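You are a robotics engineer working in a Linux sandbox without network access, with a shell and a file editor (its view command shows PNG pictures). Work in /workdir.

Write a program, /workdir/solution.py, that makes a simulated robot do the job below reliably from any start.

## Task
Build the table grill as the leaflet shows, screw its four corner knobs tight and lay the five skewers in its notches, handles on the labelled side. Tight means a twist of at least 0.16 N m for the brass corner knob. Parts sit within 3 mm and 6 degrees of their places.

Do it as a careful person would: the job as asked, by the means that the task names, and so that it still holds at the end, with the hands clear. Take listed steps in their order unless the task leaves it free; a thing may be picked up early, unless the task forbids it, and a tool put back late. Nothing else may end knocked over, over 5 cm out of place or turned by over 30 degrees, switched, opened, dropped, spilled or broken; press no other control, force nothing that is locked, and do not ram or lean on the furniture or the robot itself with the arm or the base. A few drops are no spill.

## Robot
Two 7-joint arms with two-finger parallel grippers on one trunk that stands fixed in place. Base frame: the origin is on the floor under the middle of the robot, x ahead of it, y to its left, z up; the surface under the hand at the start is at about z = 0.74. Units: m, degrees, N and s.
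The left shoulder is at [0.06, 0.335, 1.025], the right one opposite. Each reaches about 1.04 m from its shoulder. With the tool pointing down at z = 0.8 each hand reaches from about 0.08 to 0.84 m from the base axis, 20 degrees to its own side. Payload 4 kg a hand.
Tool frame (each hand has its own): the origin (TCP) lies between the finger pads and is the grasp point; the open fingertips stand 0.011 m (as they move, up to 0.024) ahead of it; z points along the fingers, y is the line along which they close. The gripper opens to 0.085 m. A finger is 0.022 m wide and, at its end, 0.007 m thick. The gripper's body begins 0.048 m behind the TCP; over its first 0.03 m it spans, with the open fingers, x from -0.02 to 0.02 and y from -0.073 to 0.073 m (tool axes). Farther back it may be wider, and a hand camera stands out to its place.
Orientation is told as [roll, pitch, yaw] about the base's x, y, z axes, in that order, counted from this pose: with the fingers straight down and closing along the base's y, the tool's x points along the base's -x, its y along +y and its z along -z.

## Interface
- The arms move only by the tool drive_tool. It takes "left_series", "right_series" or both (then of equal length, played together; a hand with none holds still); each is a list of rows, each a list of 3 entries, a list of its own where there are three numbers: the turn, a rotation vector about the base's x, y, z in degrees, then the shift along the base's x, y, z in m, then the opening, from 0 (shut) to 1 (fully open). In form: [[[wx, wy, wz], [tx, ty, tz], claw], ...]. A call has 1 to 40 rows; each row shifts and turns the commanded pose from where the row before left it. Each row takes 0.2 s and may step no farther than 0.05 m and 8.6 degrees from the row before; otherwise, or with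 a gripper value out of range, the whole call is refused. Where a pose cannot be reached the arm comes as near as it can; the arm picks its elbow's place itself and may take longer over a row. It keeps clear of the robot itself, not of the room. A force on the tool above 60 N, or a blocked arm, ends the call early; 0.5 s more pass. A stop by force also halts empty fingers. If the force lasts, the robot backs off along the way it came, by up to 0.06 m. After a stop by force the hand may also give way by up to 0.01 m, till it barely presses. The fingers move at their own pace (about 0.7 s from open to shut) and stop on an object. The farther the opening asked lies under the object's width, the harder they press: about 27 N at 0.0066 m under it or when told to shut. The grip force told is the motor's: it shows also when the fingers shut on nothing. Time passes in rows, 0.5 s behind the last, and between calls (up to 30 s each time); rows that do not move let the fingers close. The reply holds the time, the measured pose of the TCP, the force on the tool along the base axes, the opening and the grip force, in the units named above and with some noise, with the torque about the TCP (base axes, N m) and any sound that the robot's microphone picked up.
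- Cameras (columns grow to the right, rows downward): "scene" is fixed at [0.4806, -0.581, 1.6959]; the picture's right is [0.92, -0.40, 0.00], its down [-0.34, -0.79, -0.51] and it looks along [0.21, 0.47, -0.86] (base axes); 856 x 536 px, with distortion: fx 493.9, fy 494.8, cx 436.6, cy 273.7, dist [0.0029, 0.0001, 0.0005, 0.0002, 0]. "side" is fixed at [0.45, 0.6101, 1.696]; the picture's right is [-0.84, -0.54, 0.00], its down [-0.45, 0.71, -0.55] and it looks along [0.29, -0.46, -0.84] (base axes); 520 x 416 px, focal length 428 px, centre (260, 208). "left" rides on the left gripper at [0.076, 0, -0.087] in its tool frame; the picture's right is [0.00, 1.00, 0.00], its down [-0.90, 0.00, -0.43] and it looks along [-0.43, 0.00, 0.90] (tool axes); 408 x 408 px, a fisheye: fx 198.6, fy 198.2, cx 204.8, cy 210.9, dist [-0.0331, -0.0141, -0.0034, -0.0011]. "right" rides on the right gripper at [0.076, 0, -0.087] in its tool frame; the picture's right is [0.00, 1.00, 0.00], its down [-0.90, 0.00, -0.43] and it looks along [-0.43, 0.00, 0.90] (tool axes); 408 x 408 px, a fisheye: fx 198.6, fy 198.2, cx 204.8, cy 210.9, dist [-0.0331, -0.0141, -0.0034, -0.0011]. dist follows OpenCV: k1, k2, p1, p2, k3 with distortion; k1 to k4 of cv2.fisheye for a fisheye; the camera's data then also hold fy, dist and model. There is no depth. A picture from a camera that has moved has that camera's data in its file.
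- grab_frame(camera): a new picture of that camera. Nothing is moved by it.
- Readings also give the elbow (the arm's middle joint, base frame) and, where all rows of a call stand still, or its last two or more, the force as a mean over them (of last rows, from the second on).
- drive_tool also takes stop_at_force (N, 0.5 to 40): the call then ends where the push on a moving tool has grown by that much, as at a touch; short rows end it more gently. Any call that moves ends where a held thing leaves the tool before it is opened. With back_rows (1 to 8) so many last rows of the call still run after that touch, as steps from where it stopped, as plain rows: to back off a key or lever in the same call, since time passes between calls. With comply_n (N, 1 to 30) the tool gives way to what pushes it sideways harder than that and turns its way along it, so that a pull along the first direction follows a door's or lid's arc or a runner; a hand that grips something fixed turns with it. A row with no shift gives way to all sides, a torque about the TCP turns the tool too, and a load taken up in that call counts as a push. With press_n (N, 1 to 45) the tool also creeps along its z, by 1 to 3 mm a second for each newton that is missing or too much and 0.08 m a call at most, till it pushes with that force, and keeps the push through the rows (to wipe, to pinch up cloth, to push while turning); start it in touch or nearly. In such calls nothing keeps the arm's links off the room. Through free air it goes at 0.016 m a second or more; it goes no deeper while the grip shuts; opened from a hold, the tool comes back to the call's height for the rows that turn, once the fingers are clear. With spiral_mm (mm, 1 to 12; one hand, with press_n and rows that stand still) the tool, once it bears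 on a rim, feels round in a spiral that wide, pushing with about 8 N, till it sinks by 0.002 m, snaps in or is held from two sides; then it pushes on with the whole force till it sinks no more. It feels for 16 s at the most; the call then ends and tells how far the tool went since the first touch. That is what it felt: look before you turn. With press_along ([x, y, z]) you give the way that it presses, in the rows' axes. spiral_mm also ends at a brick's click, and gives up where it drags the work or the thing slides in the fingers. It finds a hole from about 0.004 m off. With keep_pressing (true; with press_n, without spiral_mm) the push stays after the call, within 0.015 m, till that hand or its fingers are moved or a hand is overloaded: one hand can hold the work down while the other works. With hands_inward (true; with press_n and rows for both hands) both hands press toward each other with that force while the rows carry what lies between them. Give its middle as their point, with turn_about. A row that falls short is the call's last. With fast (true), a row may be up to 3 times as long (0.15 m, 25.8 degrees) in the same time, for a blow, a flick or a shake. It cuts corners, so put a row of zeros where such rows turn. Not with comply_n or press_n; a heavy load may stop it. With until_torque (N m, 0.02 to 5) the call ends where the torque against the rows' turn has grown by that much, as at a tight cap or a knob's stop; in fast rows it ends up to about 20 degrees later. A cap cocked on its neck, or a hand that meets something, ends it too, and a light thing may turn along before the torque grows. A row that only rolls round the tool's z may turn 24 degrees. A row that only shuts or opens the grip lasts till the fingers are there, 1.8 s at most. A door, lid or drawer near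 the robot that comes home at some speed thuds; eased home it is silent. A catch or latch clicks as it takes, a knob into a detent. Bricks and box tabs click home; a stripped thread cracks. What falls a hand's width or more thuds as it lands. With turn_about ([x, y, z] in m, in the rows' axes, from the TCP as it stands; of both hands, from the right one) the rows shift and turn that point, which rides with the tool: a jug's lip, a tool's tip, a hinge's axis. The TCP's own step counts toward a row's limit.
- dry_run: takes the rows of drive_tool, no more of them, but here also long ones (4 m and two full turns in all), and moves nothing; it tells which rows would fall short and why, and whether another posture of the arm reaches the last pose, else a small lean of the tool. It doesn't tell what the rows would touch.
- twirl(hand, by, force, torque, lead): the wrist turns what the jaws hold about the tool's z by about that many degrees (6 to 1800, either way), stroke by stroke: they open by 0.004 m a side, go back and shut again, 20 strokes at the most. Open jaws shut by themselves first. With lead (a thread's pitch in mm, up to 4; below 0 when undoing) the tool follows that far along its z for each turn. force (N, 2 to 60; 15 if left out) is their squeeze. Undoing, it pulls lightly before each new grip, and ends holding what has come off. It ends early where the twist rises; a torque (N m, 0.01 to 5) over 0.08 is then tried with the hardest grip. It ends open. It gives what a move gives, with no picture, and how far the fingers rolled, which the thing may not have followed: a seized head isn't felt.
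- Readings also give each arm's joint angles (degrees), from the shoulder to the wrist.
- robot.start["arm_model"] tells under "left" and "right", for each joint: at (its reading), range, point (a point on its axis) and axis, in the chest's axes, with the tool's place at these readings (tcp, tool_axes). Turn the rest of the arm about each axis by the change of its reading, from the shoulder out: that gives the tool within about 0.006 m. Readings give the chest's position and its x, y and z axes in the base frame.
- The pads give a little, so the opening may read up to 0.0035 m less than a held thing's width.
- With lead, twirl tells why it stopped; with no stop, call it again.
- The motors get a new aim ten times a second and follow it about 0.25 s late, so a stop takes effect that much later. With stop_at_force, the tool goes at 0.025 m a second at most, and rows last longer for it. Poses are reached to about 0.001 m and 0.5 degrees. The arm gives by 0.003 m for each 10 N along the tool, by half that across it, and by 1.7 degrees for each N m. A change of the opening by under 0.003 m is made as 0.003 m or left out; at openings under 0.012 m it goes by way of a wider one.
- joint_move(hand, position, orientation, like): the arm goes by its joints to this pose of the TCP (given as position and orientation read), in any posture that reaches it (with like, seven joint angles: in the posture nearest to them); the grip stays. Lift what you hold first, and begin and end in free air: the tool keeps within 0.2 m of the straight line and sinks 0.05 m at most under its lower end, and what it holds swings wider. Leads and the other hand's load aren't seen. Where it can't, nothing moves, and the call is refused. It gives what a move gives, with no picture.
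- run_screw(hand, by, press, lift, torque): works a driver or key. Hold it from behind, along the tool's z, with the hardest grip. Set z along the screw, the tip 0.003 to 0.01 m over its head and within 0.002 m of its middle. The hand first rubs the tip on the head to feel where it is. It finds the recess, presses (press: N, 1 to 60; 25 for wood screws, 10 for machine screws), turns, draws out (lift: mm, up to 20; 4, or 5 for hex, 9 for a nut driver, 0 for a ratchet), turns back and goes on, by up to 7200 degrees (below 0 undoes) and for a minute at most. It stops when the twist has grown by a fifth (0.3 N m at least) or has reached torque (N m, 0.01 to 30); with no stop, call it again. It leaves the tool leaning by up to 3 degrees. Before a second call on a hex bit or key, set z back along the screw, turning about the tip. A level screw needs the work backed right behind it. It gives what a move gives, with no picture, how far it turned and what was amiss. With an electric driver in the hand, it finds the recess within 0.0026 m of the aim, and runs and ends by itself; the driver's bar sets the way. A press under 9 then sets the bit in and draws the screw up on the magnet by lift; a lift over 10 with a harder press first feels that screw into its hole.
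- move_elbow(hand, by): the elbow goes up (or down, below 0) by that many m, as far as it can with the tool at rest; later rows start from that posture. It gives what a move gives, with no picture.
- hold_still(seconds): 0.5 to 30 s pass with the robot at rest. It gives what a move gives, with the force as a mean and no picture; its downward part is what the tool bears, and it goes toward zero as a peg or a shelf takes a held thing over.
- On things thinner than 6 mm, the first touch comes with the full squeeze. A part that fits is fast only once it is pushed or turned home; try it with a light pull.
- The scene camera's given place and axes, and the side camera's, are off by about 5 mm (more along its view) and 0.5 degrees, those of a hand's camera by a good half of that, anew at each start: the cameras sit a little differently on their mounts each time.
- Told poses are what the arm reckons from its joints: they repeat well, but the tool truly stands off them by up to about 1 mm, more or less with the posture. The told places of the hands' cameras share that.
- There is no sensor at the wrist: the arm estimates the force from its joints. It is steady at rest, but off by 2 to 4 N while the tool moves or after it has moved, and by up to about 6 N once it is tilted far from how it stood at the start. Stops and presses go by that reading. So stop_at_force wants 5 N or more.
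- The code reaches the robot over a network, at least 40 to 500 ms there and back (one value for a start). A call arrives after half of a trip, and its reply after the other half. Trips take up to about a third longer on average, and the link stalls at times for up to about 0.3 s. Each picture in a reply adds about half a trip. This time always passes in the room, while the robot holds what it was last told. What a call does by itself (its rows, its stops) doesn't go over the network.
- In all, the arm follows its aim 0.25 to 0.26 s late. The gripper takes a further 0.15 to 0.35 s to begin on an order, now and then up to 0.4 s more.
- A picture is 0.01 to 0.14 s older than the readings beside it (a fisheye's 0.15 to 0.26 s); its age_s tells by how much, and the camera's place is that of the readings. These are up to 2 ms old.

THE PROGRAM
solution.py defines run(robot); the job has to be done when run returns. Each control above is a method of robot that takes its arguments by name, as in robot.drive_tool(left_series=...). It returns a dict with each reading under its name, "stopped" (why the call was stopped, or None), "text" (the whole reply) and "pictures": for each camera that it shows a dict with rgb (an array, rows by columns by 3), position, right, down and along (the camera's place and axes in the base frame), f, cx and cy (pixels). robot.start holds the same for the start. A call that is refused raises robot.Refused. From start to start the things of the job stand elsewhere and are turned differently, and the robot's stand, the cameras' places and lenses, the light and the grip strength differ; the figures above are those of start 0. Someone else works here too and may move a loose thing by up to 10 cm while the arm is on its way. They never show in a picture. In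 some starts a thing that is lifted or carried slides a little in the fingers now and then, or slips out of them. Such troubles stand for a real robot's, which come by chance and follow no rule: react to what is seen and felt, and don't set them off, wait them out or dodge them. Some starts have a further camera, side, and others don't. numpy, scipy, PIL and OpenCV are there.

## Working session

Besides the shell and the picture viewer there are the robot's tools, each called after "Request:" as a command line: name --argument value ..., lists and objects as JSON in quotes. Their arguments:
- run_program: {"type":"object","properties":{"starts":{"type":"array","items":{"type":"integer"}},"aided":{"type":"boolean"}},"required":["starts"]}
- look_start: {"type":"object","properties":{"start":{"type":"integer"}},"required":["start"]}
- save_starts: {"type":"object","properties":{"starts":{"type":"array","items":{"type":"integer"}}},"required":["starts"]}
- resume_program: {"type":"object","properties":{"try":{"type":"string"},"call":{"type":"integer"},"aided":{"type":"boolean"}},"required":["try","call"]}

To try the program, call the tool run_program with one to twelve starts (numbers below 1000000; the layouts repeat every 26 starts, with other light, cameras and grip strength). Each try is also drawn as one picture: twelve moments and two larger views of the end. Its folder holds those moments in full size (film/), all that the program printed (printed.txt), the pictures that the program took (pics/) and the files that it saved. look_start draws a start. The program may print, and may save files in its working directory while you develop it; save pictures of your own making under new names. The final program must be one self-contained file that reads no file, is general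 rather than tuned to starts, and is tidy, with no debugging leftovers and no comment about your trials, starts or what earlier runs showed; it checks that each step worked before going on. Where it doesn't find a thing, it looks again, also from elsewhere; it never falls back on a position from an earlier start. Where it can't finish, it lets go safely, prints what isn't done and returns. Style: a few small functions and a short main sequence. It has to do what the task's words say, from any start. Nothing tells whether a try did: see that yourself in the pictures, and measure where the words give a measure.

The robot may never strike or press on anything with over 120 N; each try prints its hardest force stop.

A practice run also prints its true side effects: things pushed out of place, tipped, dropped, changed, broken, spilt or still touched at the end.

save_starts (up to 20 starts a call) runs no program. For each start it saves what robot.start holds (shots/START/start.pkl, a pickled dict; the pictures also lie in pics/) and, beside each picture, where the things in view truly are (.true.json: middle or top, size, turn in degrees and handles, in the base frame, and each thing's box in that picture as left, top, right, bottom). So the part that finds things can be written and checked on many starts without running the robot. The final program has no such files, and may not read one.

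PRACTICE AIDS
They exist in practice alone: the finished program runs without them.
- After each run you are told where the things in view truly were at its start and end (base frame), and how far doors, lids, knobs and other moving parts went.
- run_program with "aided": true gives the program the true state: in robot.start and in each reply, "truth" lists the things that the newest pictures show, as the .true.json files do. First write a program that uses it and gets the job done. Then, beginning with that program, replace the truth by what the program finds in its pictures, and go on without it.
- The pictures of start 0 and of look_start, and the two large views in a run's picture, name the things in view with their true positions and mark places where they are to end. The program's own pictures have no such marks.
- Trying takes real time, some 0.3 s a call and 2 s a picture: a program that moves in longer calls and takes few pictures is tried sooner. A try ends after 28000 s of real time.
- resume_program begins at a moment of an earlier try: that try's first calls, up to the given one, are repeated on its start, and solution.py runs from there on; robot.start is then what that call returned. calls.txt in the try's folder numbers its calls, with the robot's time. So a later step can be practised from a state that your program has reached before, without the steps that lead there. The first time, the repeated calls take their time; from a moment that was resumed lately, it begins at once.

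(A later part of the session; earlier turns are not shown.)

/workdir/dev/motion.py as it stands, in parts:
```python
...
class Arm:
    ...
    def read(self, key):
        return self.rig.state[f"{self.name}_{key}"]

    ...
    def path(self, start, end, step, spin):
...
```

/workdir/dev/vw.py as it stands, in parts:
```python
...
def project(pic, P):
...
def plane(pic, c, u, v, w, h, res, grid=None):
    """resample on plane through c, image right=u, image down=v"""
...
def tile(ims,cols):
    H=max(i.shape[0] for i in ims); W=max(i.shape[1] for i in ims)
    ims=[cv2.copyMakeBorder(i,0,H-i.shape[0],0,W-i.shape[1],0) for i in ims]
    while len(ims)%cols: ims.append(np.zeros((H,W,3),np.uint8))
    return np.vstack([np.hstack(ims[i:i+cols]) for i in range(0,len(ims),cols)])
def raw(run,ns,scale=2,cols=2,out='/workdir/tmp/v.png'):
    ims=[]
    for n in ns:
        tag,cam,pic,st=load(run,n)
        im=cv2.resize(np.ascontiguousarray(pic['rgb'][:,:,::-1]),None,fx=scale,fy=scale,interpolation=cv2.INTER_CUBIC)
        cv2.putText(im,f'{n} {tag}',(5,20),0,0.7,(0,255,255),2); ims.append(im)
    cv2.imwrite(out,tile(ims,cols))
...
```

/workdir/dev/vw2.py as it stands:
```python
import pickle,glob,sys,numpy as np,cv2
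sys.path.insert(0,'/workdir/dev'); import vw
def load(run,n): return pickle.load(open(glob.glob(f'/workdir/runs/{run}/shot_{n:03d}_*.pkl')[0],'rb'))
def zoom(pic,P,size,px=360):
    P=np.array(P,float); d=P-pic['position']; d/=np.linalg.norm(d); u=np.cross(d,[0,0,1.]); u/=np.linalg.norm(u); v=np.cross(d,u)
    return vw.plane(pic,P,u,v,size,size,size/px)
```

Request:
run_program --starts '[2,3,6,8,10,13,16,18,19,22,23,24]' --aided true

```text
start 2: the program ran to its end; ended at 73 s after 41 calls; force stops 0; side effects: none; picture: runs/017_start2/film.png
truly, at the start (base frame, m): notched grill wall middle [0.67, 0.145, 0.778], turned 0.0 degrees; grill end wall middle [0.541, 0.015, 0.778], turned -90.0 degrees; cast charcoal grate middle [0.6, 0.364, 0.754], turned 173.0 degrees; notched grill wall middle [0.67, 0.197, 0.778], turned 0.0 degrees; grill end wall middle [0.541, -0.145, 0.778], turned -90.0 degrees; cast charcoal grate middle [0.761, 0.347, 0.754], turned -106.0 degrees; dark-handled skewer middle [0.749, -0.244, 0.745], turned -6.0 degrees; dark-handled skewer middle [0.491, -0.149, 0.745], turned 6.0 degrees; dark-handled skewer middle [0.7, -0.365, 0.76], turned -90.0 degrees; dark-handled skewer middle [0.7, -0.409, 0.76], turned -90.0 degrees; dark-handled skewer middle [0.719, -0.454, 0.76], turned 95.0 degrees; brass corner knob middle [0.597, 0.013, 0.752], turned 146.0 degrees; brass corner knob middle [0.713, -0.575, 0.752], turned -4.0 degrees; brass corner knob middle [0.542, -0.269, 0.752], turned 176.0 degrees; brass corner knob middle [0.561, -0.527, 0.752], turned -172.0 degrees; table grill pan middle [0.705, -0.065, 0.801], turned -90.0 degrees
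truly, at the end (base frame, m): notched grill wall middle [0.67, 0.145, 0.778], turned 0.0 degrees; grill end wall middle [0.541, 0.015, 0.778], turned -90.0 degrees; cast charcoal grate middle [0.6, 0.364, 0.754], turned 173.0 degrees; notched grill wall middle [0.67, 0.197, 0.778], turned 0.0 degrees; grill end wall middle [0.541, -0.145, 0.778], turned -90.0 degrees; cast charcoal grate middle [0.761, 0.347, 0.754], turned -106.0 degrees; dark-handled skewer middle [0.749, -0.244, 0.745], turned -6.0 degrees; dark-handled skewer middle [0.491, -0.149, 0.745], turned 6.0 degrees; dark-handled skewer middle [0.7, -0.365, 0.76], turned -90.0 degrees; dark-handled skewer middle [0.7, -0.409, 0.76], turned -90.0 degrees; dark-handled skewer middle [0.719, -0.454, 0.76], turned 95.0 degrees; brass corner knob middle [0.597, 0.013, 0.752], turned 146.0 degrees; brass corner knob middle [0.713, -0.575, 0.752], turned -4.0 degrees; brass corner knob middle [0.542, -0.269, 0.752], turned 176.0 degrees; brass corner knob middle [0.561, -0.527, 0.752], turned -172.0 degrees
real 93.23181796073914

start 3: the program ran to its end; ended at 61 s after 41 calls; force stops 0; side effects: none; picture: runs/017_start3/film.png
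truly, at the start (base frame, m): notched grill wall middle [0.67, 0.345, 0.778], turned 0.0 degrees; grill end wall middle [0.535, 0.228, 0.761], turned 109.0 degrees; cast charcoal grate middle [0.618, 0.591, 0.754], turned -160.0 degrees; notched grill wall middle [0.67, 0.397, 0.778], turned 0.0 degrees; grill end wall middle [0.566, 0.08, 0.761], turned -100.0 degrees; cast charcoal grate middle [0.914, 0.48, 0.754], turned -8.0 degrees; dark-handled skewer middle [0.758, -0.062, 0.758], turned 86.0 degrees; dark-handled skewer middle [0.7, -0.121, 0.76], turned -90.0 degrees; dark-handled skewer middle [0.7, -0.165, 0.76], turned -90.0 degrees; dark-handled skewer middle [0.7, -0.209, 0.76], turned -90.0 degrees; dark-handled skewer middle [0.724, -0.331, 0.745], turned -66.0 degrees; brass corner knob middle [0.562, -0.028, 0.752], turned 58.0 degrees; brass corner knob middle [0.552, -0.392, 0.752], turned 104.0 degrees; brass corner knob middle [0.515, 0.08, 0.752], turned 131.0 degrees; brass corner knob middle [0.564, -0.275, 0.752], turned -153.0 degrees; table grill pan middle [0.705, 0.135, 0.801], turned -90.0 degrees
truly, at the end (base frame, m): notched grill wall middle [0.67, 0.345, 0.778], turned 0.0 degrees; grill end wall middle [0.535, 0.228, 0.761], turned 109.0 degrees; cast charcoal grate middle [0.618, 0.591, 0.754], turned -160.0 degrees; notched grill wall middle [0.67, 0.397, 0.778], turned 0.0 degrees; grill end wall middle [0.566, 0.08, 0.761], turned -100.0 degrees; cast charcoal grate middle [0.914, 0.48, 0.754], turned -8.0 degrees; dark-handled skewer middle [0.758, -0.062, 0.758], turned 86.0 degrees; dark-handled skewer middle [0.7, -0.121, 0.76], turned -90.0 degrees; dark-handled skewer middle [0.7, -0.165, 0.76], turned -90.0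 degrees; dark-handled skewer middle [0.7, -0.209, 0.76], turned -90.0 degrees; dark-handled skewer middle [0.724, -0.331, 0.745], turned -66.0 degrees; brass corner knob middle [0.562, -0.028, 0.752], turned 58.0 degrees; brass corner knob middle [0.552, -0.392, 0.752], turned 104.0 degrees; brass corner knob middle [0.515, 0.08, 0.752], turned 131.0 degrees; brass corner knob middle [0.564, -0.275, 0.752], turned -153.0 degrees
real 90.98054051399231

start 6: the program ran to its end; ended at 62 s after 41 calls; force stops 0; side effects: none; picture: runs/017_start6/film.png
truly, at the start (base frame, m): notched grill wall middle [0.67, 0.195, 0.778], turned 0.0 degrees; grill end wall middle [0.541, 0.065, 0.778], turned -90.0 degrees; cast charcoal grate middle [0.647, 0.358, 0.754], turned 15.0 degrees; notched grill wall middle [0.67, 0.247, 0.778], turned 0.0 degrees; grill end wall middle [0.549, -0.117, 0.751], turned -89.0 degrees; cast charcoal grate middle [0.923, 0.339, 0.754], turned 160.0 degrees; dark-handled skewer middle [0.828, -0.07, 0.745], turned 174.0 degrees; dark-handled skewer middle [0.676, -0.447, 0.745], turned -91.0 degrees; dark-handled skewer middle [0.7, -0.315, 0.76], turned -90.0 degrees; dark-handled skewer middle [0.7, -0.359, 0.76], turned -90.0 degrees; dark-handled skewer middle [0.7, -0.403, 0.76], turned -90.0 degrees; brass corner knob middle [0.517, -0.312, 0.752], turned -109.0 degrees; brass corner knob middle [0.546, -0.373, 0.752], turned 139.0 degrees; brass corner knob middle [0.652, -0.509, 0.752], turned -42.0 degrees; brass corner knob middle [0.535, -0.245, 0.752], turned 51.0 degrees; table grill pan middle [0.705, -0.015, 0.801], turned -90.0 degrees
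truly, at the end (base frame, m): notched grill wall middle [0.67, 0.195, 0.778], turned 0.0 degrees; grill end wall middle [0.541, 0.065, 0.778], turned -90.0 degrees; cast charcoal grate middle [0.647, 0.358, 0.754], turned 15.0 degrees; notched grill wall middle [0.67, 0.247, 0.778], turned 0.0 degrees; grill end wall middle [0.549, -0.117, 0.751], turned -89.0 degrees; cast charcoal grate middle [0.923, 0.339, 0.754], turned 160.0 degrees; dark-handled skewer middle [0.828, -0.07, 0.745], turned 174.0 degrees; dark-handled skewer middle [0.676, -0.447, 0.745], turned -91.0 degrees; dark-handled skewer middle [0.7, -0.315, 0.76], turned -90.0 degrees; dark-handled skewer middle [0.7, -0.359, 0.76], turned -90.0 degrees; dark-handled skewer middle [0.7, -0.403, 0.76], turned -90.0 degrees; brass corner knob middle [0.517, -0.312, 0.752], turned -109.0 degrees; brass corner knob middle [0.546, -0.373, 0.752], turned 139.0 degrees; brass corner knob middle [0.652, -0.509, 0.752], turned -42.0 degrees; brass corner knob middle [0.535, -0.245, 0.752], turned 51.0 degrees
real 90.46421003341675

start 8: the program crashed; ended at 0 s after 0 calls; force stops 0; side effects: none; picture: runs/017_start8/film.png
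truly, at the start (base frame, m): notched grill wall middle [0.67, 0.245, 0.778], turned 0.0 degrees; grill end wall middle [0.541, 0.115, 0.778], turned -90.0 degrees; cast charcoal grate middle [0.597, 0.444, 0.754], turned 53.0 degrees; notched grill wall middle [0.67, 0.297, 0.778], turned 0.0 degrees; grill end wall middle [0.555, -0.05, 0.761], turned -94.0 degrees; cast charcoal grate middle [0.908, 0.381, 0.754], turned 26.0 degrees; dark-handled skewer middle [0.7, -0.177, 0.76], turned -90.0 degrees; dark-handled skewer middle [0.7, -0.221, 0.76], turned -90.0 degrees; dark-handled skewer middle [0.703, -0.141, 0.745], turned 92.0 degrees; dark-handled skewer middle [0.74, -0.295, 0.76], turned 83.0 degrees; dark-handled skewer middle [0.7, -0.353, 0.76], turned -90.0 degrees; brass corner knob middle [0.511, -0.309, 0.752], turned 21.0 degrees; brass corner knob middle [0.543, -0.15, 0.752], turned -63.0 degrees; brass corner knob middle [0.547, -0.394, 0.752], turned 57.0 degrees; brass corner knob middle [0.685, -0.421, 0.752], turned 48.0 degrees
truly, at the end (base frame, m): notched grill wall middle [0.67, 0.245, 0.778], turned 0.0 degrees; grill end wall middle [0.541, 0.115, 0.778], turned -90.0 degrees; cast charcoal grate middle [0.597, 0.444, 0.754], turned 53.0 degrees; notched grill wall middle [0.67, 0.297, 0.778], turned 0.0 degrees; grill end wall middle [0.555, -0.05, 0.761], turned -94.0 degrees; cast charcoal grate middle [0.908, 0.381, 0.754], turned 26.0 degrees; dark-handled skewer middle [0.7, -0.177, 0.76], turned -90.0 degrees; dark-handled skewer middle [0.7, -0.221, 0.76], turned -90.0 degrees; dark-handled skewer middle [0.703, -0.141, 0.745], turned 92.0 degrees; dark-handled skewer middle [0.74, -0.295, 0.76], turned 83.0 degrees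; dark-handled skewer middle [0.7, -0.353, 0.76], turned -90.0 degrees; brass corner knob middle [0.511, -0.309, 0.752], turned 21.0 degrees; brass corner knob middle [0.543, -0.15, 0.752], turned -63.0 degrees; brass corner knob middle [0.547, -0.394, 0.752], turned 57.0 degrees; brass corner knob middle [0.685, -0.421, 0.752], turned 48.0 degrees
Traceback (most recent call last):
  File "solution.py", line 221, in run
    P=Pose(g.truth('pan')[0][0]).at_height(0.74)
           ~~~~~~~~~~~~~~^^^
IndexError: list index out of range

start 10: the program ran to its end; ended at 80 s after 41 calls; force stops 0; side effects: none; picture: runs/017_start10/film.png
truly, at the start (base frame, m): notched grill wall middle [0.72, 0.145, 0.778], turned 0.0 degrees; grill end wall middle [0.579, 0.024, 0.761], turned 120.0 degrees; cast charcoal grate middle [0.659, 0.425, 0.754], turned 69.0 degrees; notched grill wall middle [0.72, 0.197, 0.778], turned 0.0 degrees; grill end wall middle [0.591, -0.145, 0.778], turned -90.0 degrees; cast charcoal grate middle [0.949, 0.323, 0.754], turned 77.0 degrees; dark-handled skewer middle [0.75, -0.277, 0.76], turned -90.0 degrees; dark-handled skewer middle [0.75, -0.321, 0.76], turned -90.0 degrees; dark-handled skewer middle [0.75, -0.365, 0.76], turned -90.0 degrees; dark-handled skewer middle [0.75, -0.409, 0.76], turned -90.0 degrees; dark-handled skewer middle [0.739, -0.501, 0.747], turned 69.0 degrees; brass corner knob middle [0.587, -0.498, 0.752], turned 108.0 degrees; brass corner knob middle [0.787, -0.229, 0.752], turned -108.0 degrees; brass corner knob middle [0.588, -0.311, 0.752], turned 37.0 degrees; brass corner knob middle [0.57, -0.246, 0.752], turned -16.0 degrees; table grill pan middle [0.755, -0.065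, 0.801], turned -90.0 degrees
truly, at the end (base frame, m): notched grill wall middle [0.72, 0.145, 0.778], turned 0.0 degrees; grill end wall middle [0.579, 0.024, 0.761], turned 120.0 degrees; cast charcoal grate middle [0.659, 0.425, 0.754], turned 69.0 degrees; notched grill wall middle [0.72, 0.197, 0.778], turned 0.0 degrees; grill end wall middle [0.591, -0.145, 0.778], turned -90.0 degrees; cast charcoal grate middle [0.949, 0.323, 0.754], turned 77.0 degrees; dark-handled skewer middle [0.75, -0.277, 0.76], turned -90.0 degrees; dark-handled skewer middle [0.75, -0.321, 0.76], turned -90.0 degrees; dark-handled skewer middle [0.75, -0.365, 0.76], turned -90.0 degrees; dark-handled skewer middle [0.75, -0.409, 0.76], turned -90.0 degrees; dark-handled skewer middle [0.739, -0.501, 0.747], turned 69.0 degrees; brass corner knob middle [0.587, -0.498, 0.752], turned 108.0 degrees; brass corner knob middle [0.787, -0.229, 0.752], turned -108.0 degrees; brass corner knob middle [0.588, -0.311, 0.752], turned 37.0 degrees; brass corner knob middle [0.57, -0.246, 0.752], turned -16.0 degrees
real 94.71388602256775

start 13: the program ran to its end; ended at 81 s after 41 calls; force stops 0; side effects: none; picture: runs/017_start13/film.png
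truly, at the start (base frame, m): notched grill wall middle [0.67, 0.245, 0.778], turned 0.0 degrees; grill end wall middle [0.553, 0.2, 0.747], turned 4.0 degrees; cast charcoal grate middle [0.571, 0.443, 0.754], turned 84.0 degrees; notched grill wall middle [0.67, 0.297, 0.778], turned 0.0 degrees; grill end wall middle [0.541, -0.045, 0.778], turned -90.0 degrees; cast charcoal grate middle [0.878, 0.479, 0.754], turned 86.0 degrees; dark-handled skewer middle [0.754, -0.164, 0.759], turned -105.0 degrees; dark-handled skewer middle [0.748, -0.435, 0.745], turned -106.0 degrees; dark-handled skewer middle [0.7, -0.265, 0.76], turned -90.0 degrees; dark-handled skewer middle [0.7, -0.309, 0.76], turned -90.0 degrees; dark-handled skewer middle [0.7, -0.353, 0.76], turned -90.0 degrees; brass corner knob middle [0.542, -0.263, 0.752], turned 35.0 degrees; brass corner knob middle [0.554, 0.055, 0.752], turned 31.0 degrees; brass corner knob middle [0.506, -0.428, 0.752], turned 134.0 degrees; brass corner knob middle [0.495, -0.101, 0.752], turned -156.0 degrees; table grill pan middle [0.705, 0.035, 0.801], turned -90.0 degrees
truly, at the end (base frame, m): notched grill wall middle [0.67, 0.245, 0.778], turned 0.0 degrees; grill end wall middle [0.553, 0.2, 0.747], turned 4.0 degrees; cast charcoal grate middle [0.571, 0.443, 0.754], turned 84.0 degrees; notched grill wall middle [0.67, 0.297, 0.778], turned 0.0 degrees; grill end wall middle [0.541, -0.045, 0.778], turned -90.0 degrees; cast charcoal grate middle [0.878, 0.479, 0.754], turned 86.0 degrees; dark-handled skewer middle [0.754, -0.164, 0.759], turned -105.0 degrees; dark-handled skewer middle [0.748, -0.435, 0.745], turned -106.0 degrees; dark-handled skewer middle [0.7, -0.265, 0.76], turned -90.0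 degrees; dark-handled skewer middle [0.7, -0.309, 0.76], turned -90.0 degrees; dark-handled skewer middle [0.7, -0.353, 0.76], turned -90.0 degrees; brass corner knob middle [0.542, -0.263, 0.752], turned 35.0 degrees; brass corner knob middle [0.554, 0.055, 0.752], turned 31.0 degrees; brass corner knob middle [0.506, -0.428, 0.752], turned 134.0 degrees; brass corner knob middle [0.495, -0.101, 0.752], turned -156.0 degrees
real 99.87848043441772

start 16: the program ran to its end; ended at 67 s after 41 calls; force stops 0; side effects: none; picture: runs/017_start16/film.png
truly, at the start (base frame, m): notched grill wall middle [0.672, 0.345, 0.778], turned 0.0 degrees; grill end wall middle [0.514, 0.296, 0.747], turned 93.0 degrees; cast charcoal grate middle [0.579, 0.544, 0.754], turned 160.0 degrees; notched grill wall middle [0.67, 0.397, 0.778], turned 0.0 degrees; grill end wall middle [0.549, 0.091, 0.752], turned -101.0 degrees; cast charcoal grate middle [0.843, 0.54, 0.754], turned -179.0 degrees; dark-handled skewer middle [0.833, 0.112, 0.745], turned 7.0 degrees; dark-handled skewer middle [0.7, -0.121, 0.76], turned -90.0 degrees; dark-handled skewer middle [0.765, -0.193, 0.76], turned 84.0 degrees; dark-handled skewer middle [0.717, -0.343, 0.745], turned 93.0 degrees; dark-handled skewer middle [0.7, -0.253, 0.76], turned -90.0 degrees; brass corner knob middle [0.523, -0.055, 0.752], turned -87.0 degrees; brass corner knob middle [0.521, -0.226, 0.752], turned -23.0 degrees; brass corner knob middle [0.715, -0.036, 0.752], turned -108.0 degrees; brass corner knob middle [0.593, -0.008, 0.752], turned 162.0 degrees; table grill pan middle [0.705, 0.135, 0.801], turned -90.0 degrees
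truly, at the end (base frame, m): notched grill wall middle [0.672, 0.345, 0.778], turned 0.0 degrees; grill end wall middle [0.514, 0.296, 0.747], turned 93.0 degrees; cast charcoal grate middle [0.579, 0.544, 0.754], turned 160.0 degrees; notched grill wall middle [0.67, 0.397, 0.778], turned 0.0 degrees; grill end wall middle [0.549, 0.091, 0.752], turned -101.0 degrees; cast charcoal grate middle [0.843, 0.54, 0.754], turned -179.0 degrees; dark-handled skewer middle [0.833, 0.112, 0.745], turned 7.0 degrees; dark-handled skewer middle [0.7, -0.121, 0.76], turned -90.0 degrees; dark-handled skewer middle [0.765, -0.193, 0.76], turned 84.0 degrees; dark-handled skewer middle [0.717, -0.343, 0.745], turned 93.0 degrees; dark-handled skewer middle [0.7, -0.253, 0.76], turned -90.0 degrees; brass corner knob middle [0.523, -0.055, 0.752], turned -87.0 degrees; brass corner knob middle [0.521, -0.226, 0.752], turned -23.0 degrees; brass corner knob middle [0.715, -0.036, 0.752], turned -108.0 degrees; brass corner knob middle [0.593, -0.008, 0.752], turned 162.0 degrees
real 88.00431942939758

start 18: the program ran to its end; ended at 69 s after 41 calls; force stops 0; side effects: none; picture: runs/017_start18/film.png
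truly, at the start (base frame, m): notched grill wall middle [0.67, 0.195, 0.778], turned 0.0 degrees; grill end wall middle [0.506, 0.113, 0.747], turned -91.0 degrees; cast charcoal grate middle [0.617, 0.429, 0.754], turned 48.0 degrees; notched grill wall middle [0.67, 0.247, 0.778], turned 0.0 degrees; grill end wall middle [0.557, -0.165, 0.751], turned 83.0 degrees; cast charcoal grate middle [0.91, 0.294, 0.754], turned -38.0 degrees; dark-handled skewer middle [0.826, 0.05, 0.745], turned -170.0 degrees; dark-handled skewer middle [0.7, -0.271, 0.76], turned -90.0 degrees; dark-handled skewer middle [0.633, -0.468, 0.745], turned 87.0 degrees; dark-handled skewer middle [0.7, -0.359, 0.76], turned -90.0 degrees; dark-handled skewer middle [0.7, -0.403, 0.76], turned -90.0 degrees; brass corner knob middle [0.596, -0.136, 0.752], turned -127.0 degrees; brass corner knob middle [0.578, -0.021, 0.752], turned 54.0 degrees; brass corner knob middle [0.515, -0.346, 0.752], turned -160.0 degrees; brass corner knob middle [0.545, -0.261, 0.752], turned 159.0 degrees; table grill pan middle [0.705, -0.015, 0.801], turned -90.0 degrees
truly, at the end (base frame, m): notched grill wall middle [0.67, 0.195, 0.778], turned 0.0 degrees; grill end wall middle [0.506, 0.113, 0.747], turned -91.0 degrees; cast charcoal grate middle [0.617, 0.429, 0.754], turned 48.0 degrees; notched grill wall middle [0.67, 0.247, 0.778], turned 0.0 degrees; grill end wall middle [0.557, -0.165, 0.751], turned 83.0 degrees; cast charcoal grate middle [0.91, 0.294, 0.754], turned -38.0 degrees; dark-handled skewer middle [0.826, 0.05, 0.745], turned -170.0 degrees; dark-handled skewer middle [0.7, -0.271, 0.76], turned -90.0 degrees; dark-handled skewer middle [0.633, -0.468, 0.745], turned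 87.0 degrees; dark-handled skewer middle [0.7, -0.359, 0.76], turned -90.0 degrees; dark-handled skewer middle [0.7, -0.403, 0.76], turned -90.0 degrees; brass corner knob middle [0.596, -0.136, 0.752], turned -127.0 degrees; brass corner knob middle [0.578, -0.021, 0.752], turned 54.0 degrees; brass corner knob middle [0.515, -0.346, 0.752], turned -160.0 degrees; brass corner knob middle [0.545, -0.261, 0.752], turned 159.0 degrees
real 101.19972705841064

start 19: the program ran to its end; ended at 63 s after 41 calls; force stops 0; side effects: none; picture: runs/017_start19/film.png
truly, at the start (base frame, m): notched grill wall middle [0.67, 0.195, 0.778], turned 0.0 degrees; grill end wall middle [0.538, 0.099, 0.761], turned -20.0 degrees; cast charcoal grate middle [0.574, 0.471, 0.754], turned 157.0 degrees; notched grill wall middle [0.67, 0.247, 0.778], turned 0.0 degrees; grill end wall middle [0.687, -0.206, 0.759], turned -2.0 degrees; cast charcoal grate middle [0.868, 0.391, 0.754], turned -25.0 degrees; dark-handled skewer middle [0.823, -0.091, 0.745], turned 11.0 degrees; dark-handled skewer middle [0.7, -0.271, 0.76], turned -90.0 degrees; dark-handled skewer middle [0.7, -0.315, 0.76], turned -90.0 degrees; dark-handled skewer middle [0.7, -0.359, 0.76], turned -90.0 degrees; dark-handled skewer middle [0.7, -0.403, 0.76], turned -90.0 degrees; brass corner knob middle [0.606, -0.47, 0.752], turned -13.0 degrees; brass corner knob middle [0.495, -0.084, 0.752], turned 18.0 degrees; brass corner knob middle [0.763, -0.478, 0.752], turned -113.0 degrees; brass corner knob middle [0.525, -0.026, 0.752], turned -92.0 degrees; table grill pan middle [0.705, -0.015, 0.801], turned -90.0 degrees
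truly, at the end (base frame, m): notched grill wall middle [0.67, 0.195, 0.778], turned 0.0 degrees; grill end wall middle [0.538, 0.099, 0.761], turned -20.0 degrees; cast charcoal grate middle [0.574, 0.471, 0.754], turned 157.0 degrees; notched grill wall middle [0.67, 0.247, 0.778], turned 0.0 degrees; grill end wall middle [0.687, -0.206, 0.759], turned -2.0 degrees; cast charcoal grate middle [0.868, 0.391, 0.754], turned -25.0 degrees; dark-handled skewer middle [0.823, -0.091, 0.745], turned 11.0 degrees; dark-handled skewer middle [0.7, -0.271, 0.76], turned -90.0 degrees; dark-handled skewer middle [0.7, -0.315, 0.76], turned -90.0 degrees; dark-handled skewer middle [0.7, -0.359, 0.76], turned -90.0 degrees; dark-handled skewer middle [0.7, -0.403, 0.76], turned -90.0 degrees; brass corner knob middle [0.606, -0.47, 0.752], turned -13.0 degrees; brass corner knob middle [0.495, -0.084, 0.752], turned 18.0 degrees; brass corner knob middle [0.763, -0.478, 0.752], turned -113.0 degrees; brass corner knob middle [0.525, -0.026, 0.752], turned -92.0 degrees
real 96.90648555755615

start 22: the program ran to its end; ended at 67 s after 41 calls; force stops 0; side effects: none; picture: runs/017_start22/film.png
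truly, at the start (base frame, m): notched grill wall middle [0.67, 0.245, 0.778], turned 0.0 degrees; grill end wall middle [0.509, 0.055, 0.747], turned -78.0 degrees; cast charcoal grate middle [0.596, 0.429, 0.754], turned 63.0 degrees; notched grill wall middle [0.67, 0.297, 0.778], turned 0.0 degrees; grill end wall middle [0.551, -0.076, 0.761], turned 156.0 degrees; cast charcoal grate middle [0.87, 0.442, 0.754], turned 92.0 degrees; dark-handled skewer middle [0.7, -0.177, 0.76], turned -90.0 degrees; dark-handled skewer middle [0.756, -0.146, 0.745], turned 88.0 degrees; dark-handled skewer middle [0.724, -0.437, 0.745], turned -64.0 degrees; dark-handled skewer middle [0.7, -0.309, 0.76], turned -90.0 degrees; dark-handled skewer middle [0.773, -0.243, 0.76], turned 95.0 degrees; brass corner knob middle [0.599, 0.016, 0.752], turned 21.0 degrees; brass corner knob middle [0.819, 0.002, 0.752], turned 81.0 degrees; brass corner knob middle [0.53, -0.317, 0.752], turned 5.0 degrees; brass corner knob middle [0.538, -0.169, 0.752], turned -115.0 degrees; table grill pan middle [0.705, 0.035, 0.801], turned -90.0 degrees
truly, at the end (base frame, m): notched grill wall middle [0.67, 0.245, 0.778], turned 0.0 degrees; grill end wall middle [0.509, 0.055, 0.747], turned -78.0 degrees; cast charcoal grate middle [0.596, 0.429, 0.754], turned 63.0 degrees; notched grill wall middle [0.67, 0.297, 0.778], turned 0.0 degrees; grill end wall middle [0.551, -0.076, 0.761], turned 156.0 degrees; cast charcoal grate middle [0.87, 0.442, 0.754], turned 92.0 degrees; dark-handled skewer middle [0.7, -0.177, 0.76], turned -90.0 degrees; dark-handled skewer middle [0.756, -0.146, 0.745], turned 88.0 degrees; dark-handled skewer middle [0.724, -0.437, 0.745], turned -64.0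 degrees; dark-handled skewer middle [0.7, -0.309, 0.76], turned -90.0 degrees; dark-handled skewer middle [0.773, -0.243, 0.76], turned 95.0 degrees; brass corner knob middle [0.599, 0.016, 0.752], turned 21.0 degrees; brass corner knob middle [0.819, 0.002, 0.752], turned 81.0 degrees; brass corner knob middle [0.53, -0.317, 0.752], turned 5.0 degrees; brass corner knob middle [0.538, -0.169, 0.752], turned -115.0 degrees
real 95.63850331306458

start 23: the program ran to its end; ended at 65 s after 41 calls; force stops 0; side effects: none; picture: runs/017_start23/film.png
truly, at the start (base frame, m): notched grill wall middle [0.67, 0.245, 0.778], turned 0.0 degrees; grill end wall middle [0.547, 0.143, 0.761], turned -13.0 degrees; cast charcoal grate middle [0.557, 0.499, 0.754], turned -36.0 degrees; notched grill wall middle [0.67, 0.297, 0.778], turned 0.0 degrees; grill end wall middle [0.507, 0.009, 0.747], turned -98.0 degrees; cast charcoal grate middle [0.753, 0.436, 0.754], turned 176.0 degrees; dark-handled skewer middle [0.7, -0.177, 0.76], turned -90.0 degrees; dark-handled skewer middle [0.7, -0.221, 0.76], turned -90.0 degrees; dark-handled skewer middle [0.7, -0.265, 0.76], turned -90.0 degrees; dark-handled skewer middle [0.692, -0.398, 0.745], turned -94.0 degrees; dark-handled skewer middle [0.655, -0.126, 0.745], turned 89.0 degrees; brass corner knob middle [0.523, -0.3, 0.752], turned -95.0 degrees; brass corner knob middle [0.523, -0.252, 0.752], turned -63.0 degrees; brass corner knob middle [0.676, -0.502, 0.752], turned -20.0 degrees; brass corner knob middle [0.53, -0.189, 0.752], turned 165.0 degrees; table grill pan middle [0.705, 0.035, 0.801], turned -90.0 degrees
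truly, at the end (base frame, m): notched grill wall middle [0.67, 0.245, 0.778], turned 0.0 degrees; grill end wall middle [0.547, 0.143, 0.761], turned -13.0 degrees; cast charcoal grate middle [0.557, 0.499, 0.754], turned -36.0 degrees; notched grill wall middle [0.67, 0.297, 0.778], turned 0.0 degrees; grill end wall middle [0.507, 0.009, 0.747], turned -98.0 degrees; cast charcoal grate middle [0.753, 0.436, 0.754], turned 176.0 degrees; dark-handled skewer middle [0.7, -0.177, 0.76], turned -90.0 degrees; dark-handled skewer middle [0.7, -0.221, 0.76], turned -90.0 degrees; dark-handled skewer middle [0.7, -0.265, 0.76], turned -90.0 degrees; dark-handled skewer middle [0.692, -0.398, 0.745], turned -94.0 degrees; dark-handled skewer middle [0.655, -0.126, 0.745], turned 89.0 degrees; brass corner knob middle [0.523, -0.3, 0.752], turned -95.0 degrees; brass corner knob middle [0.523, -0.252, 0.752], turned -63.0 degrees; brass corner knob middle [0.676, -0.502, 0.752], turned -20.0 degrees; brass corner knob middle [0.53, -0.189, 0.752], turned 165.0 degrees
real 90.6456127166748

start 24: the program ran to its end; ended at 63 s after 41 calls; force stops 0; side effects: none; picture: runs/017_start24/film.png
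truly, at the start (base frame, m): notched grill wall middle [0.72, 0.195, 0.778], turned 0.0 degrees; grill end wall middle [0.537, 0.042, 0.747], turned -104.0 degrees; cast charcoal grate middle [0.648, 0.372, 0.754], turned -74.0 degrees; notched grill wall middle [0.72, 0.247, 0.778], turned 0.0 degrees; grill end wall middle [0.654, -0.037, 0.747], turned 93.0 degrees; cast charcoal grate middle [0.837, 0.346, 0.754], turned -175.0 degrees; dark-handled skewer middle [0.75, -0.227, 0.76], turned -90.0 degrees; dark-handled skewer middle [0.701, -0.176, 0.745], turned -88.0 degrees; dark-handled skewer middle [0.75, -0.315, 0.76], turned -90.0 degrees; dark-handled skewer middle [0.75, -0.359, 0.76], turned -90.0 degrees; dark-handled skewer middle [0.749, -0.501, 0.745], turned -51.0 degrees; brass corner knob middle [0.58, -0.27, 0.752], turned -95.0 degrees; brass corner knob middle [0.548, -0.075, 0.752], turned 55.0 degrees; brass corner knob middle [0.589, -0.374, 0.752], turned 135.0 degrees; brass corner knob middle [0.59, -0.427, 0.752], turned -136.0 degrees; table grill pan middle [0.755, -0.015, 0.801], turned -90.0 degrees
truly, at the end (base frame, m): notched grill wall middle [0.72, 0.195, 0.778], turned 0.0 degrees; grill end wall middle [0.537, 0.042, 0.747], turned -104.0 degrees; cast charcoal grate middle [0.648, 0.372, 0.754], turned -74.0 degrees; notched grill wall middle [0.72, 0.247, 0.778], turned 0.0 degrees; grill end wall middle [0.654, -0.037, 0.747], turned 93.0 degrees; cast charcoal grate middle [0.837, 0.346, 0.754], turned -175.0 degrees; dark-handled skewer middle [0.75, -0.227, 0.76], turned -90.0 degrees; dark-handled skewer middle [0.701, -0.176, 0.745], turned -88.0 degrees; dark-handled skewer middle [0.75, -0.315, 0.76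], turned -90.0 degrees; dark-handled skewer middle [0.75, -0.359, 0.76], turned -90.0 degrees; dark-handled skewer middle [0.749, -0.501, 0.745], turned -51.0 degrees; brass corner knob middle [0.58, -0.27, 0.752], turned -95.0 degrees; brass corner knob middle [0.548, -0.075, 0.752], turned 55.0 degrees; brass corner knob middle [0.589, -0.374, 0.752], turned 135.0 degrees; brass corner knob middle [0.59, -0.427, 0.752], turned -136.0 degrees
real 84.4353141784668
```

```bash
cd /workdir; free -m | head -2; df -h . | tail -1
```

```text
               total        used        free      shared  buff/cache   available
Mem:            3984         352        3372          13         484        3632
/dev/vda        252G  2.1G   80G   3% /
```

```bash
cd /workdir
python3 - <<'EOF'
import sys; sys.path.insert(0,'/workdir/dev')
from vw2 import *
ims=[]
for s,n in [(2,2),(3,4),(6,5),(10,8),(13,11),(16,13),(18,14),(19,17),(22,12),(23,9),(24,16),(2,13)]:
    tag,c,pic,st=load(f'017_start{s}',n); im=np.ascontiguousarray(pic['rgb'][:,:,::-1]); cv2.putText(im,f'{s} {n}',(5,20),0,0.6,(0,255,255),1); ims.append(im)
cv2.imwrite('/workdir/tmp/v.png',vw.tile(ims,4))
EOF
```

```text
(no output)
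```

View /workdir/tmp/v.png

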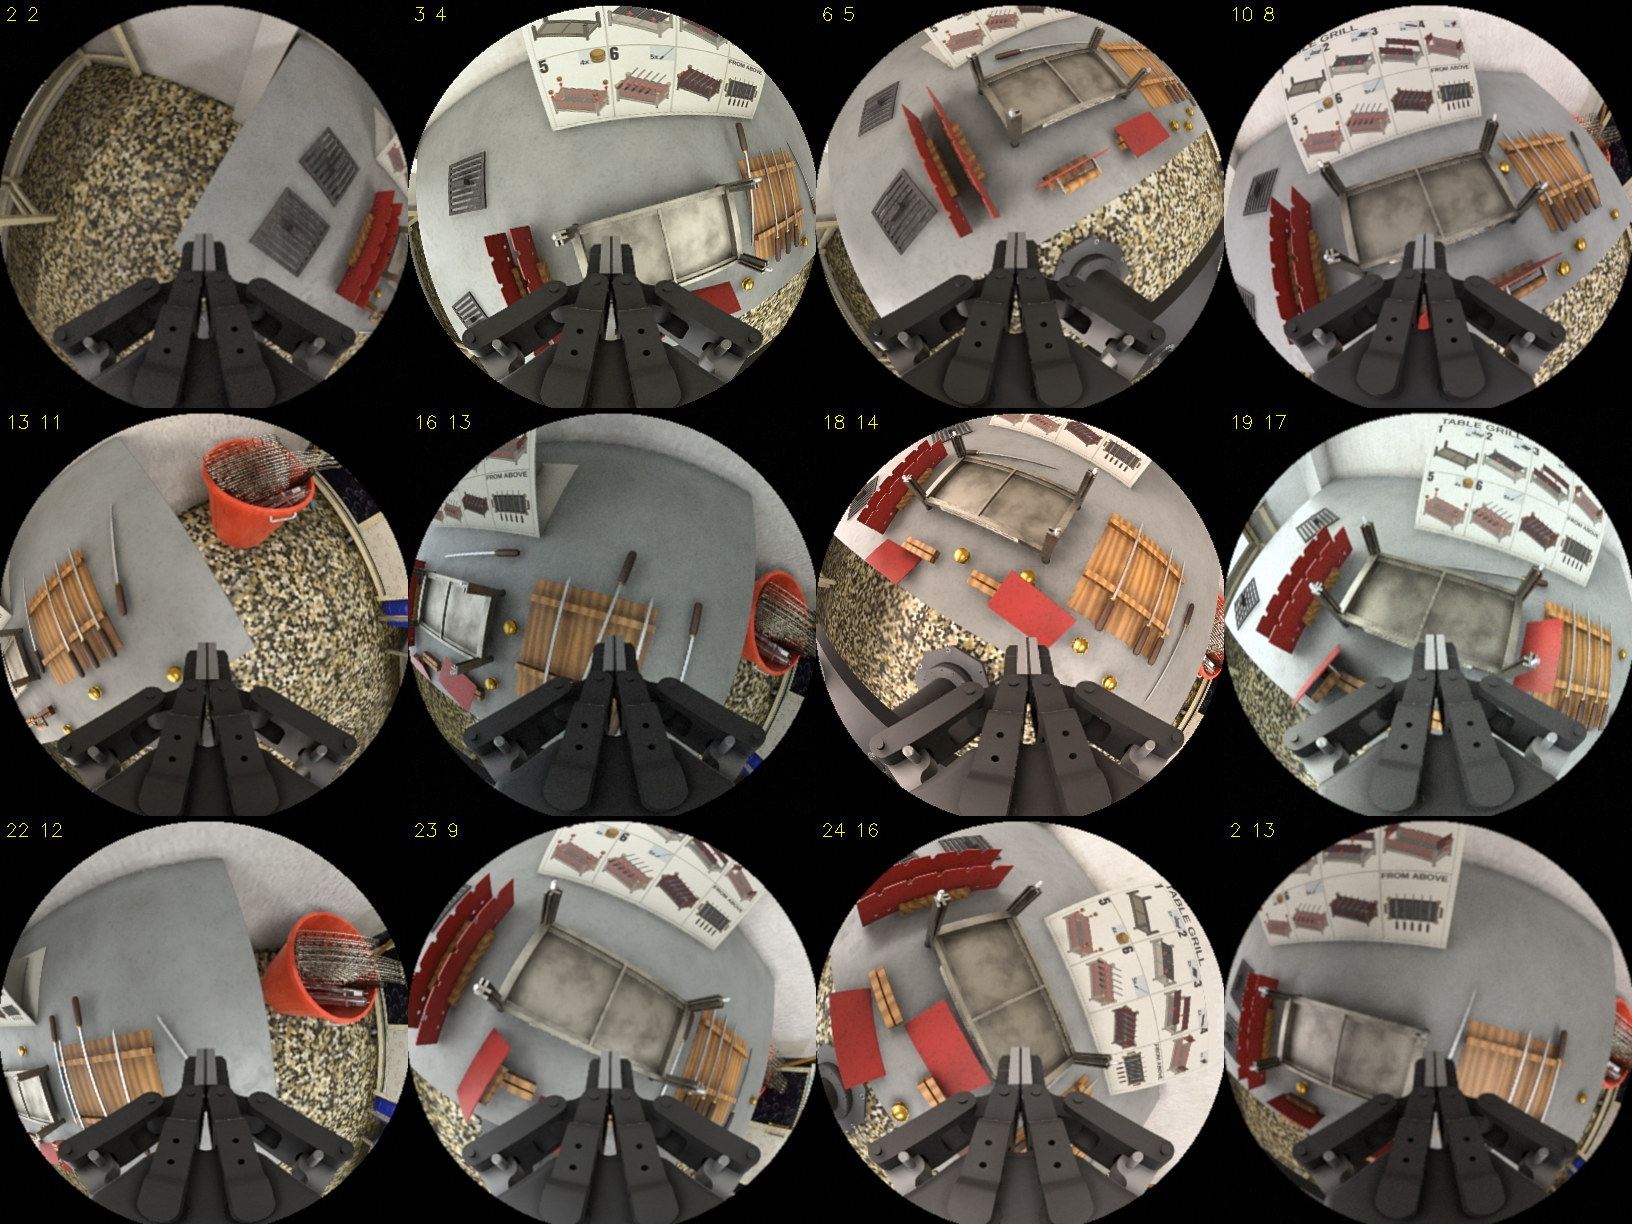

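```bash
mkdir -p /workdir/src; cd /workdir; cat > src/a_geometry.py <<'EOF'
"""Builds the table grill: grates, long walls, end walls, corner knobs, skewers.

The hand cameras find every part by fitting its model to their pictures. A planner picks the hand and the grasp,
with a regrasp on the table or a hand-over where one grasp won't do. Every step is checked and redone if need be.
Lengths are in metres and angles in degrees, except in the part drawings, which are in millimetres.
"""
import itertools

import cv2
import numpy as np
from scipy.ndimage import map_coordinates
from scipy.spatial.transform import Rotation

cv2.setNumThreads(1)
X, Y, Z = np.eye(3)
MM = 0.001
TABLE = 0.74
PLUS_MINUS = (1, -1)


class Trouble(Exception):
    """A step did not work out; the job goes on from a fresh look."""


# ---------------------------------------------------------------- geometry

def vec(*values):
    return np.array(values, float)


def norm(v):
    return np.sqrt(dot(v, v))


def dot(a, b):
    return np.einsum("...i,...i", a, b)


def unit(v):
    return v / (norm(v)[..., None] + 1e-12)


def sin(degrees):
    return np.sin(np.radians(degrees))


def cos(degrees):
    return np.cos(np.radians(degrees))


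def angle(a, b):
    return np.degrees(np.arctan2(norm(np.cross(a, b)), dot(a, b)))


def turn(axis, degrees=1.0):
    spin = np.asarray(axis, float) * np.radians(degrees)[..., None]
    return Rotation.from_rotvec(spin.reshape(-1, 3)).as_matrix().reshape(spin.shape + (3,))


def rotvec(R):
    return Rotation.from_matrix(R).as_rotvec(degrees=True)


def grid(*axes):
    return np.array(list(itertools.product(*axes)), float)


class Pose:
    """A rigid frame with origin p and rotation R, or an array of such frames."""

    def __init__(self, p=(0, 0, 0), R=np.eye(3)):
        p, R = np.asarray(p, float), np.asarray(R, float)
        shape = np.broadcast_shapes(p.shape[:-1], R.shape[:-2])
        self.p, self.R = np.broadcast_to(p, shape + (3,)), np.broadcast_to(R, shape + (3, 3))
        self.x, self.y, self.z = np.moveaxis(self.R, -1, 0)

    @staticmethod
    def join(poses):
        return Pose(np.vstack([a.p.reshape(-1, 3) for a in poses]), np.vstack([a.R.reshape(-1, 3, 3) for a in poses]))

    def __len__(self):
        return len(self.p)

    def __getitem__(self, index):
        return Pose(self.p[index], self.R[index])

    def __matmul__(self, other):
        if isinstance(other, Pose):
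            return Pose(self.p + (self.R @ other.p[..., None])[..., 0], self.R @ other.R)
        other = np.asarray(other)
        return other @ np.swapaxes(self.R, -1, -2) + (self.p if other.ndim == 1 else self.p[..., None, :])

    def __add__(self, shift):
        return Pose(self.p + shift, self.R)

    def inv(self):
        back = np.swapaxes(self.R, -1, -2)
        return Pose(-(back @ self.p[..., None])[..., 0], back)

    def back(self, distance):
        return self + self.z * -np.asarray(distance)[..., None]

    def nudged(self, twist):
        """Shifted and turned along its own axes by a vector of three millimetres and three degrees."""
        return self @ Pose(twist[..., :3] * MM, turn(twist[..., 3:]))

    def twist_to(self, other):
        step = self.inv() @ other
        return np.concatenate([step.p / MM, rotvec(step.R)], axis=-1)


def spun(axis, degrees, about=(0, 0, 0)):
    return Pose(about) @ Pose(R=turn(axis, degrees)) @ Pose(-np.asarray(about))


class Solids:
    """Boxes, given by their frames and half sizes, and rounded off by a radius; a ball is a box of no size."""

    def __init__(self, frames, half, radius=0.0):
        self.frames, self.half, self.radius = frames, half, np.broadcast_to(radius, len(half))

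    @staticmethod
    def drawn(ranges):
        """From rows of x, y and z ranges in millimetres."""
        ranges = np.array(ranges, float) * MM
        return Solids(Pose(ranges.mean(2)), np.ptp(ranges, axis=2) / 2)

    @staticmethod
    def of_balls(balls):
        return Solids(Pose(balls[:, :3]), 0 * balls[:, :3], balls[:, 3])

    @staticmethod
    def join(groups):
        return Solids(Pose.join([g.frames for g in groups]), np.vstack([g.half for g in groups]),
                      np.concatenate([g.radius for g in groups]))

    def __getitem__(self, index):
        return Solids(self.frames[index], self.half[index], self.radius[index])

    def at(self, pose):
        return Solids(pose @ self.frames, self.half, self.radius)

    def local(self, points):
        return (np.reshape(points, (1, -1, 3)) - self.frames.p[:, None]) @ self.frames.R

    def distances(self, points):
        excess = np.abs(self.local(points)) - self.half[:, None]
        return norm(np.maximum(excess, 0)) + np.minimum(excess.max(-1), 0) - self.radius[:, None]

    def clearance(self, poses, balls):
        """The least gap to these balls for each of an array of poses that carry them."""
        gaps = []
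        for centres in poses @ balls[:, :3]:
            near = self[self.distances(centres.mean(0))[:, 0] < norm(centres - centres.mean(0)).max() + 0.08]
            gaps.append((near.distances(centres) - balls[:, 3]).min(initial=0.05))
        return np.array(gaps)

    def hide(self, points, eye):
        """Which points are out of sight from the eye."""
        start = self.local(points)
        way = self.local(eye) - start + 1e-12
        reach = (self.half + 0.8 * self.radius[:, None] - 1e-5)[:, None] / np.abs(way)
        enter, leave = (-start / way - reach).max(-1), (-start / way + reach).min(-1)
        return ((leave > np.maximum(enter, 0)) & (enter < 1)).any(0)
EOF
cat > dev/data.py <<'EOF'
import pickle,glob,json
def shots(run):
    return [pickle.load(open(f,'rb')) for f in sorted(glob.glob(f'/workdir/runs/{run}/shot_*.pkl'))]
def true_pose(t):
    c,yaw,tilt,n=np.array(t['centre']),t['yaw'],t['tilt'],t['name']
    if 'pan' in n: return 'pan',Pose(c-0.061*Z,turn(Z,yaw+90))
    if 'grate' in n: return 'grate',Pose(c-0.014*Z,turn(Z,yaw+90))
    if 'notched' in n: return 'long wall',Pose(c-0.035*Z,turn(Z,yaw))
    if 'end wall' in n:
        R=turn(Z,yaw)@turn(X,tilt) if not 30<tilt<42 else turn(Z,yaw+180)@turn(X,180-tilt)
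        return 'end wall',Pose(c-R@vec(0,-0.014,0.035),R)
    if 'knob' in n: return 'knob',Pose(c-0.01175*Z)
    if 'skewer' in n: return 'skewer',Pose(c,turn(Z,yaw+90)@turn(Y,1.7 if c[2]<0.75 else 0))
def truth_of(start):
    seen={}
    for c in ('scene','side','left','right'):
        try: d=json.load(open(f'/workdir/shots/{start%26}/pics/000_{c}.true.json'))
        except FileNotFoundError: continue
        for t in d['things']: seen[(t['name'],tuple(t['centre']))]=t
    out=[true_pose(t) for t in seen.values()]
    if start%26==8: out.append(('pan',Pose((0.705,0.035,0.74))))
    return out
np.set_printoptions(precision=2,suppress=True,linewidth=200)
EOF
cat > tmp/wb.py <<'EOF'
exec(open('src/a_geometry.py').read()); exec(open('dev/data.py').read())
import sys; sys.path.insert(0,'dev'); import vw
for s in (2,3,16,18,19):
    T=truth_of(s); P=[p for k,p in T if k=='pan'][0]
    pts=P@grid((0.12,0.14),np.arange(-0.1,0.1,0.02),(0,)); pts=np.vstack([pts,P@grid(np.arange(-0.1,0.2,0.02),(0.165,),(0,))])
    print(s,end=' ')
    for tag,c,pic,st in shots(f'017_start{s}')[1:]:
        uv=vw.project(pic,pts).round().astype(int); k=(np.hypot(*(uv-205).T)<180)&(uv[:,1]<230)
        if k.sum()>12: print(c[0],np.median(pic['rgb'][uv[k,1],uv[k,0]],0).astype(int),pic['rgb'][380,205],end=' ')
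    print()
print([k for k in pic])
EOF
python3 tmp/wb.py
```

```text
2 l [116 114 108] [26 24 22] l [123 120 112] [29 29 25] l [110 108 102] [33 31 30] l [127 125 117] [38 36 34] l [133 129 121] [44 41 39] l [122 119 111] [35 32 29] l [129 126 118] [45 42 42] r [116 114 110] [27 25 23] r [116 115 109] [21 19 16] r [110 108 103] [58 55 54] r [124 121 117] [51 48 48] r [116 115 109] [21 21 17] r [124 122 116] [20 20 17] r [130 128 122] [16 15 13] 
3 l [171  84  72] [71 71 66] l [151 152 141] [48 46 41] l [158 159 148] [44 44 38] l [154 155 144] [39 39 35] l [142 142 132] [36 35 32] l [144 146 134] [36 34 32] l [149 149 139] [47 46 41] l [139 140 129] [46 46 42] l [145 146 134] [74 75 72] r [181 183 173] [43 42 39] r [168 170 158] [50 50 46] r [131 133 123] [77 79 77] r [142 143 134] [81 82 80] r [164 166 155] [59 59 55] r [133 134 123] [32 30 26] r [156 157 147] [25 23 19] 
16 l [136  49  42] [56 55 54] l [123 119 109] [30 27 26] l [121 118 112] [33 32 28] l [103  98  94] [34 31 28] l [104 101  94] [26 24 21] l [113 111 103] [32 34 29] l [108 105  97] [41 37 34] l [124 121 113] [45 43 39] l [102  98  91] [65 64 63] r [123 130 133] [28 30 28] r [109 115 111] [39 39 40] r [111 115 111] [68 72 74] r [104 108 107] [77 81 86] r [102 106 103] [37 38 39] r [111 116 112] [28 28 26] r [116 124 119] [19 18 18] 
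18 l [179 174 162] [46 43 38] l [139 135 126] [42 39 36] l [167 162 151] [32 31 28] l [158 152 142] [40 38 36] l [149 146 135] [53 50 46] l [146 139 129] [45 42 39] l [149 145 135] [86 82 77] r [178 164 152] [36 32 27] r [169 157 145] [38 34 29] r [171 159 144] [116 104 100] r [148 138 127] [89 81 76] r [164 153 142] [44 38 34] r [177 164 152] [36 32 28] r [182 170 157] [26 20 17] 
19 l [170 165 153] [34 31 27] l [153 147 135] [33 31 27] l [150 145 133] [24 22 21] l [147 142 131] [32 30 28] l [152 147 134] [42 39 36] l [156 151 139] [37 34 30] l [128 123 112] [65 61 55] r [189 197 191] [37 38 36] r [162 170 166] [39 41 37] r [172 179 173] [123 125 120] r [140 147 140] [109 110 106] r [164 171 165] [37 41 36] r [155 162 157] [31 31 28] r [169 177 171] [17 18 15] 
['position', 'right', 'down', 'along', 'f', 'cx', 'cy', 'fy', 'dist', 'model', 'age_s', 'rgb']
```

```bash
cd /workdir; python3 - <<'EOF'
import sys; sys.path.insert(0,'/workdir/dev')
from vw2 import *
def sh(run,n): return load(run,n)[2]
ims=[]
a=vw.plane(sh('017_start23',9),(0.67,0.244,0.778),(1,0,0),(0,0,-1),0.27,0.09,0.0002,0.01)
b=vw.plane(sh('017_start24',16),(0.72,0.194,0.778),(1,0,0),(0,0,-1),0.27,0.09,0.0002,0.01)
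c=vw.tile([vw.plane(sh('017_start13',n),(0.705-0.068,0.035,0.77),(0,-1,0),(0,0,-1),0.135,0.045,0.0002,0.01) for n in (5,14,8,17)],2)
d=vw.tile([zoom(sh(r,n),P,0.15,337) for r,n,P in (('017_start13',14,(0.541,-0.045,0.778)),('017_start6',5,(0.541,0.065,0.778)),('017_start23',5,(0.547,0.143,0.761)),('017_start19',14,(0.538,0.099,0.761)))],4)
d=cv2.copyMakeBorder(d,0,0,0,a.shape[1]-d.shape[1],0)
cv2.imwrite('/workdir/tmp/v.png',np.vstack([a,b,c[:,:a.shape[1]] if c.shape[1]>=a.shape[1] else cv2.copyMakeBorder(c,0,0,0,a.shape[1]-c.shape[1],0),d]))
EOF
```

```text
(no output)
```

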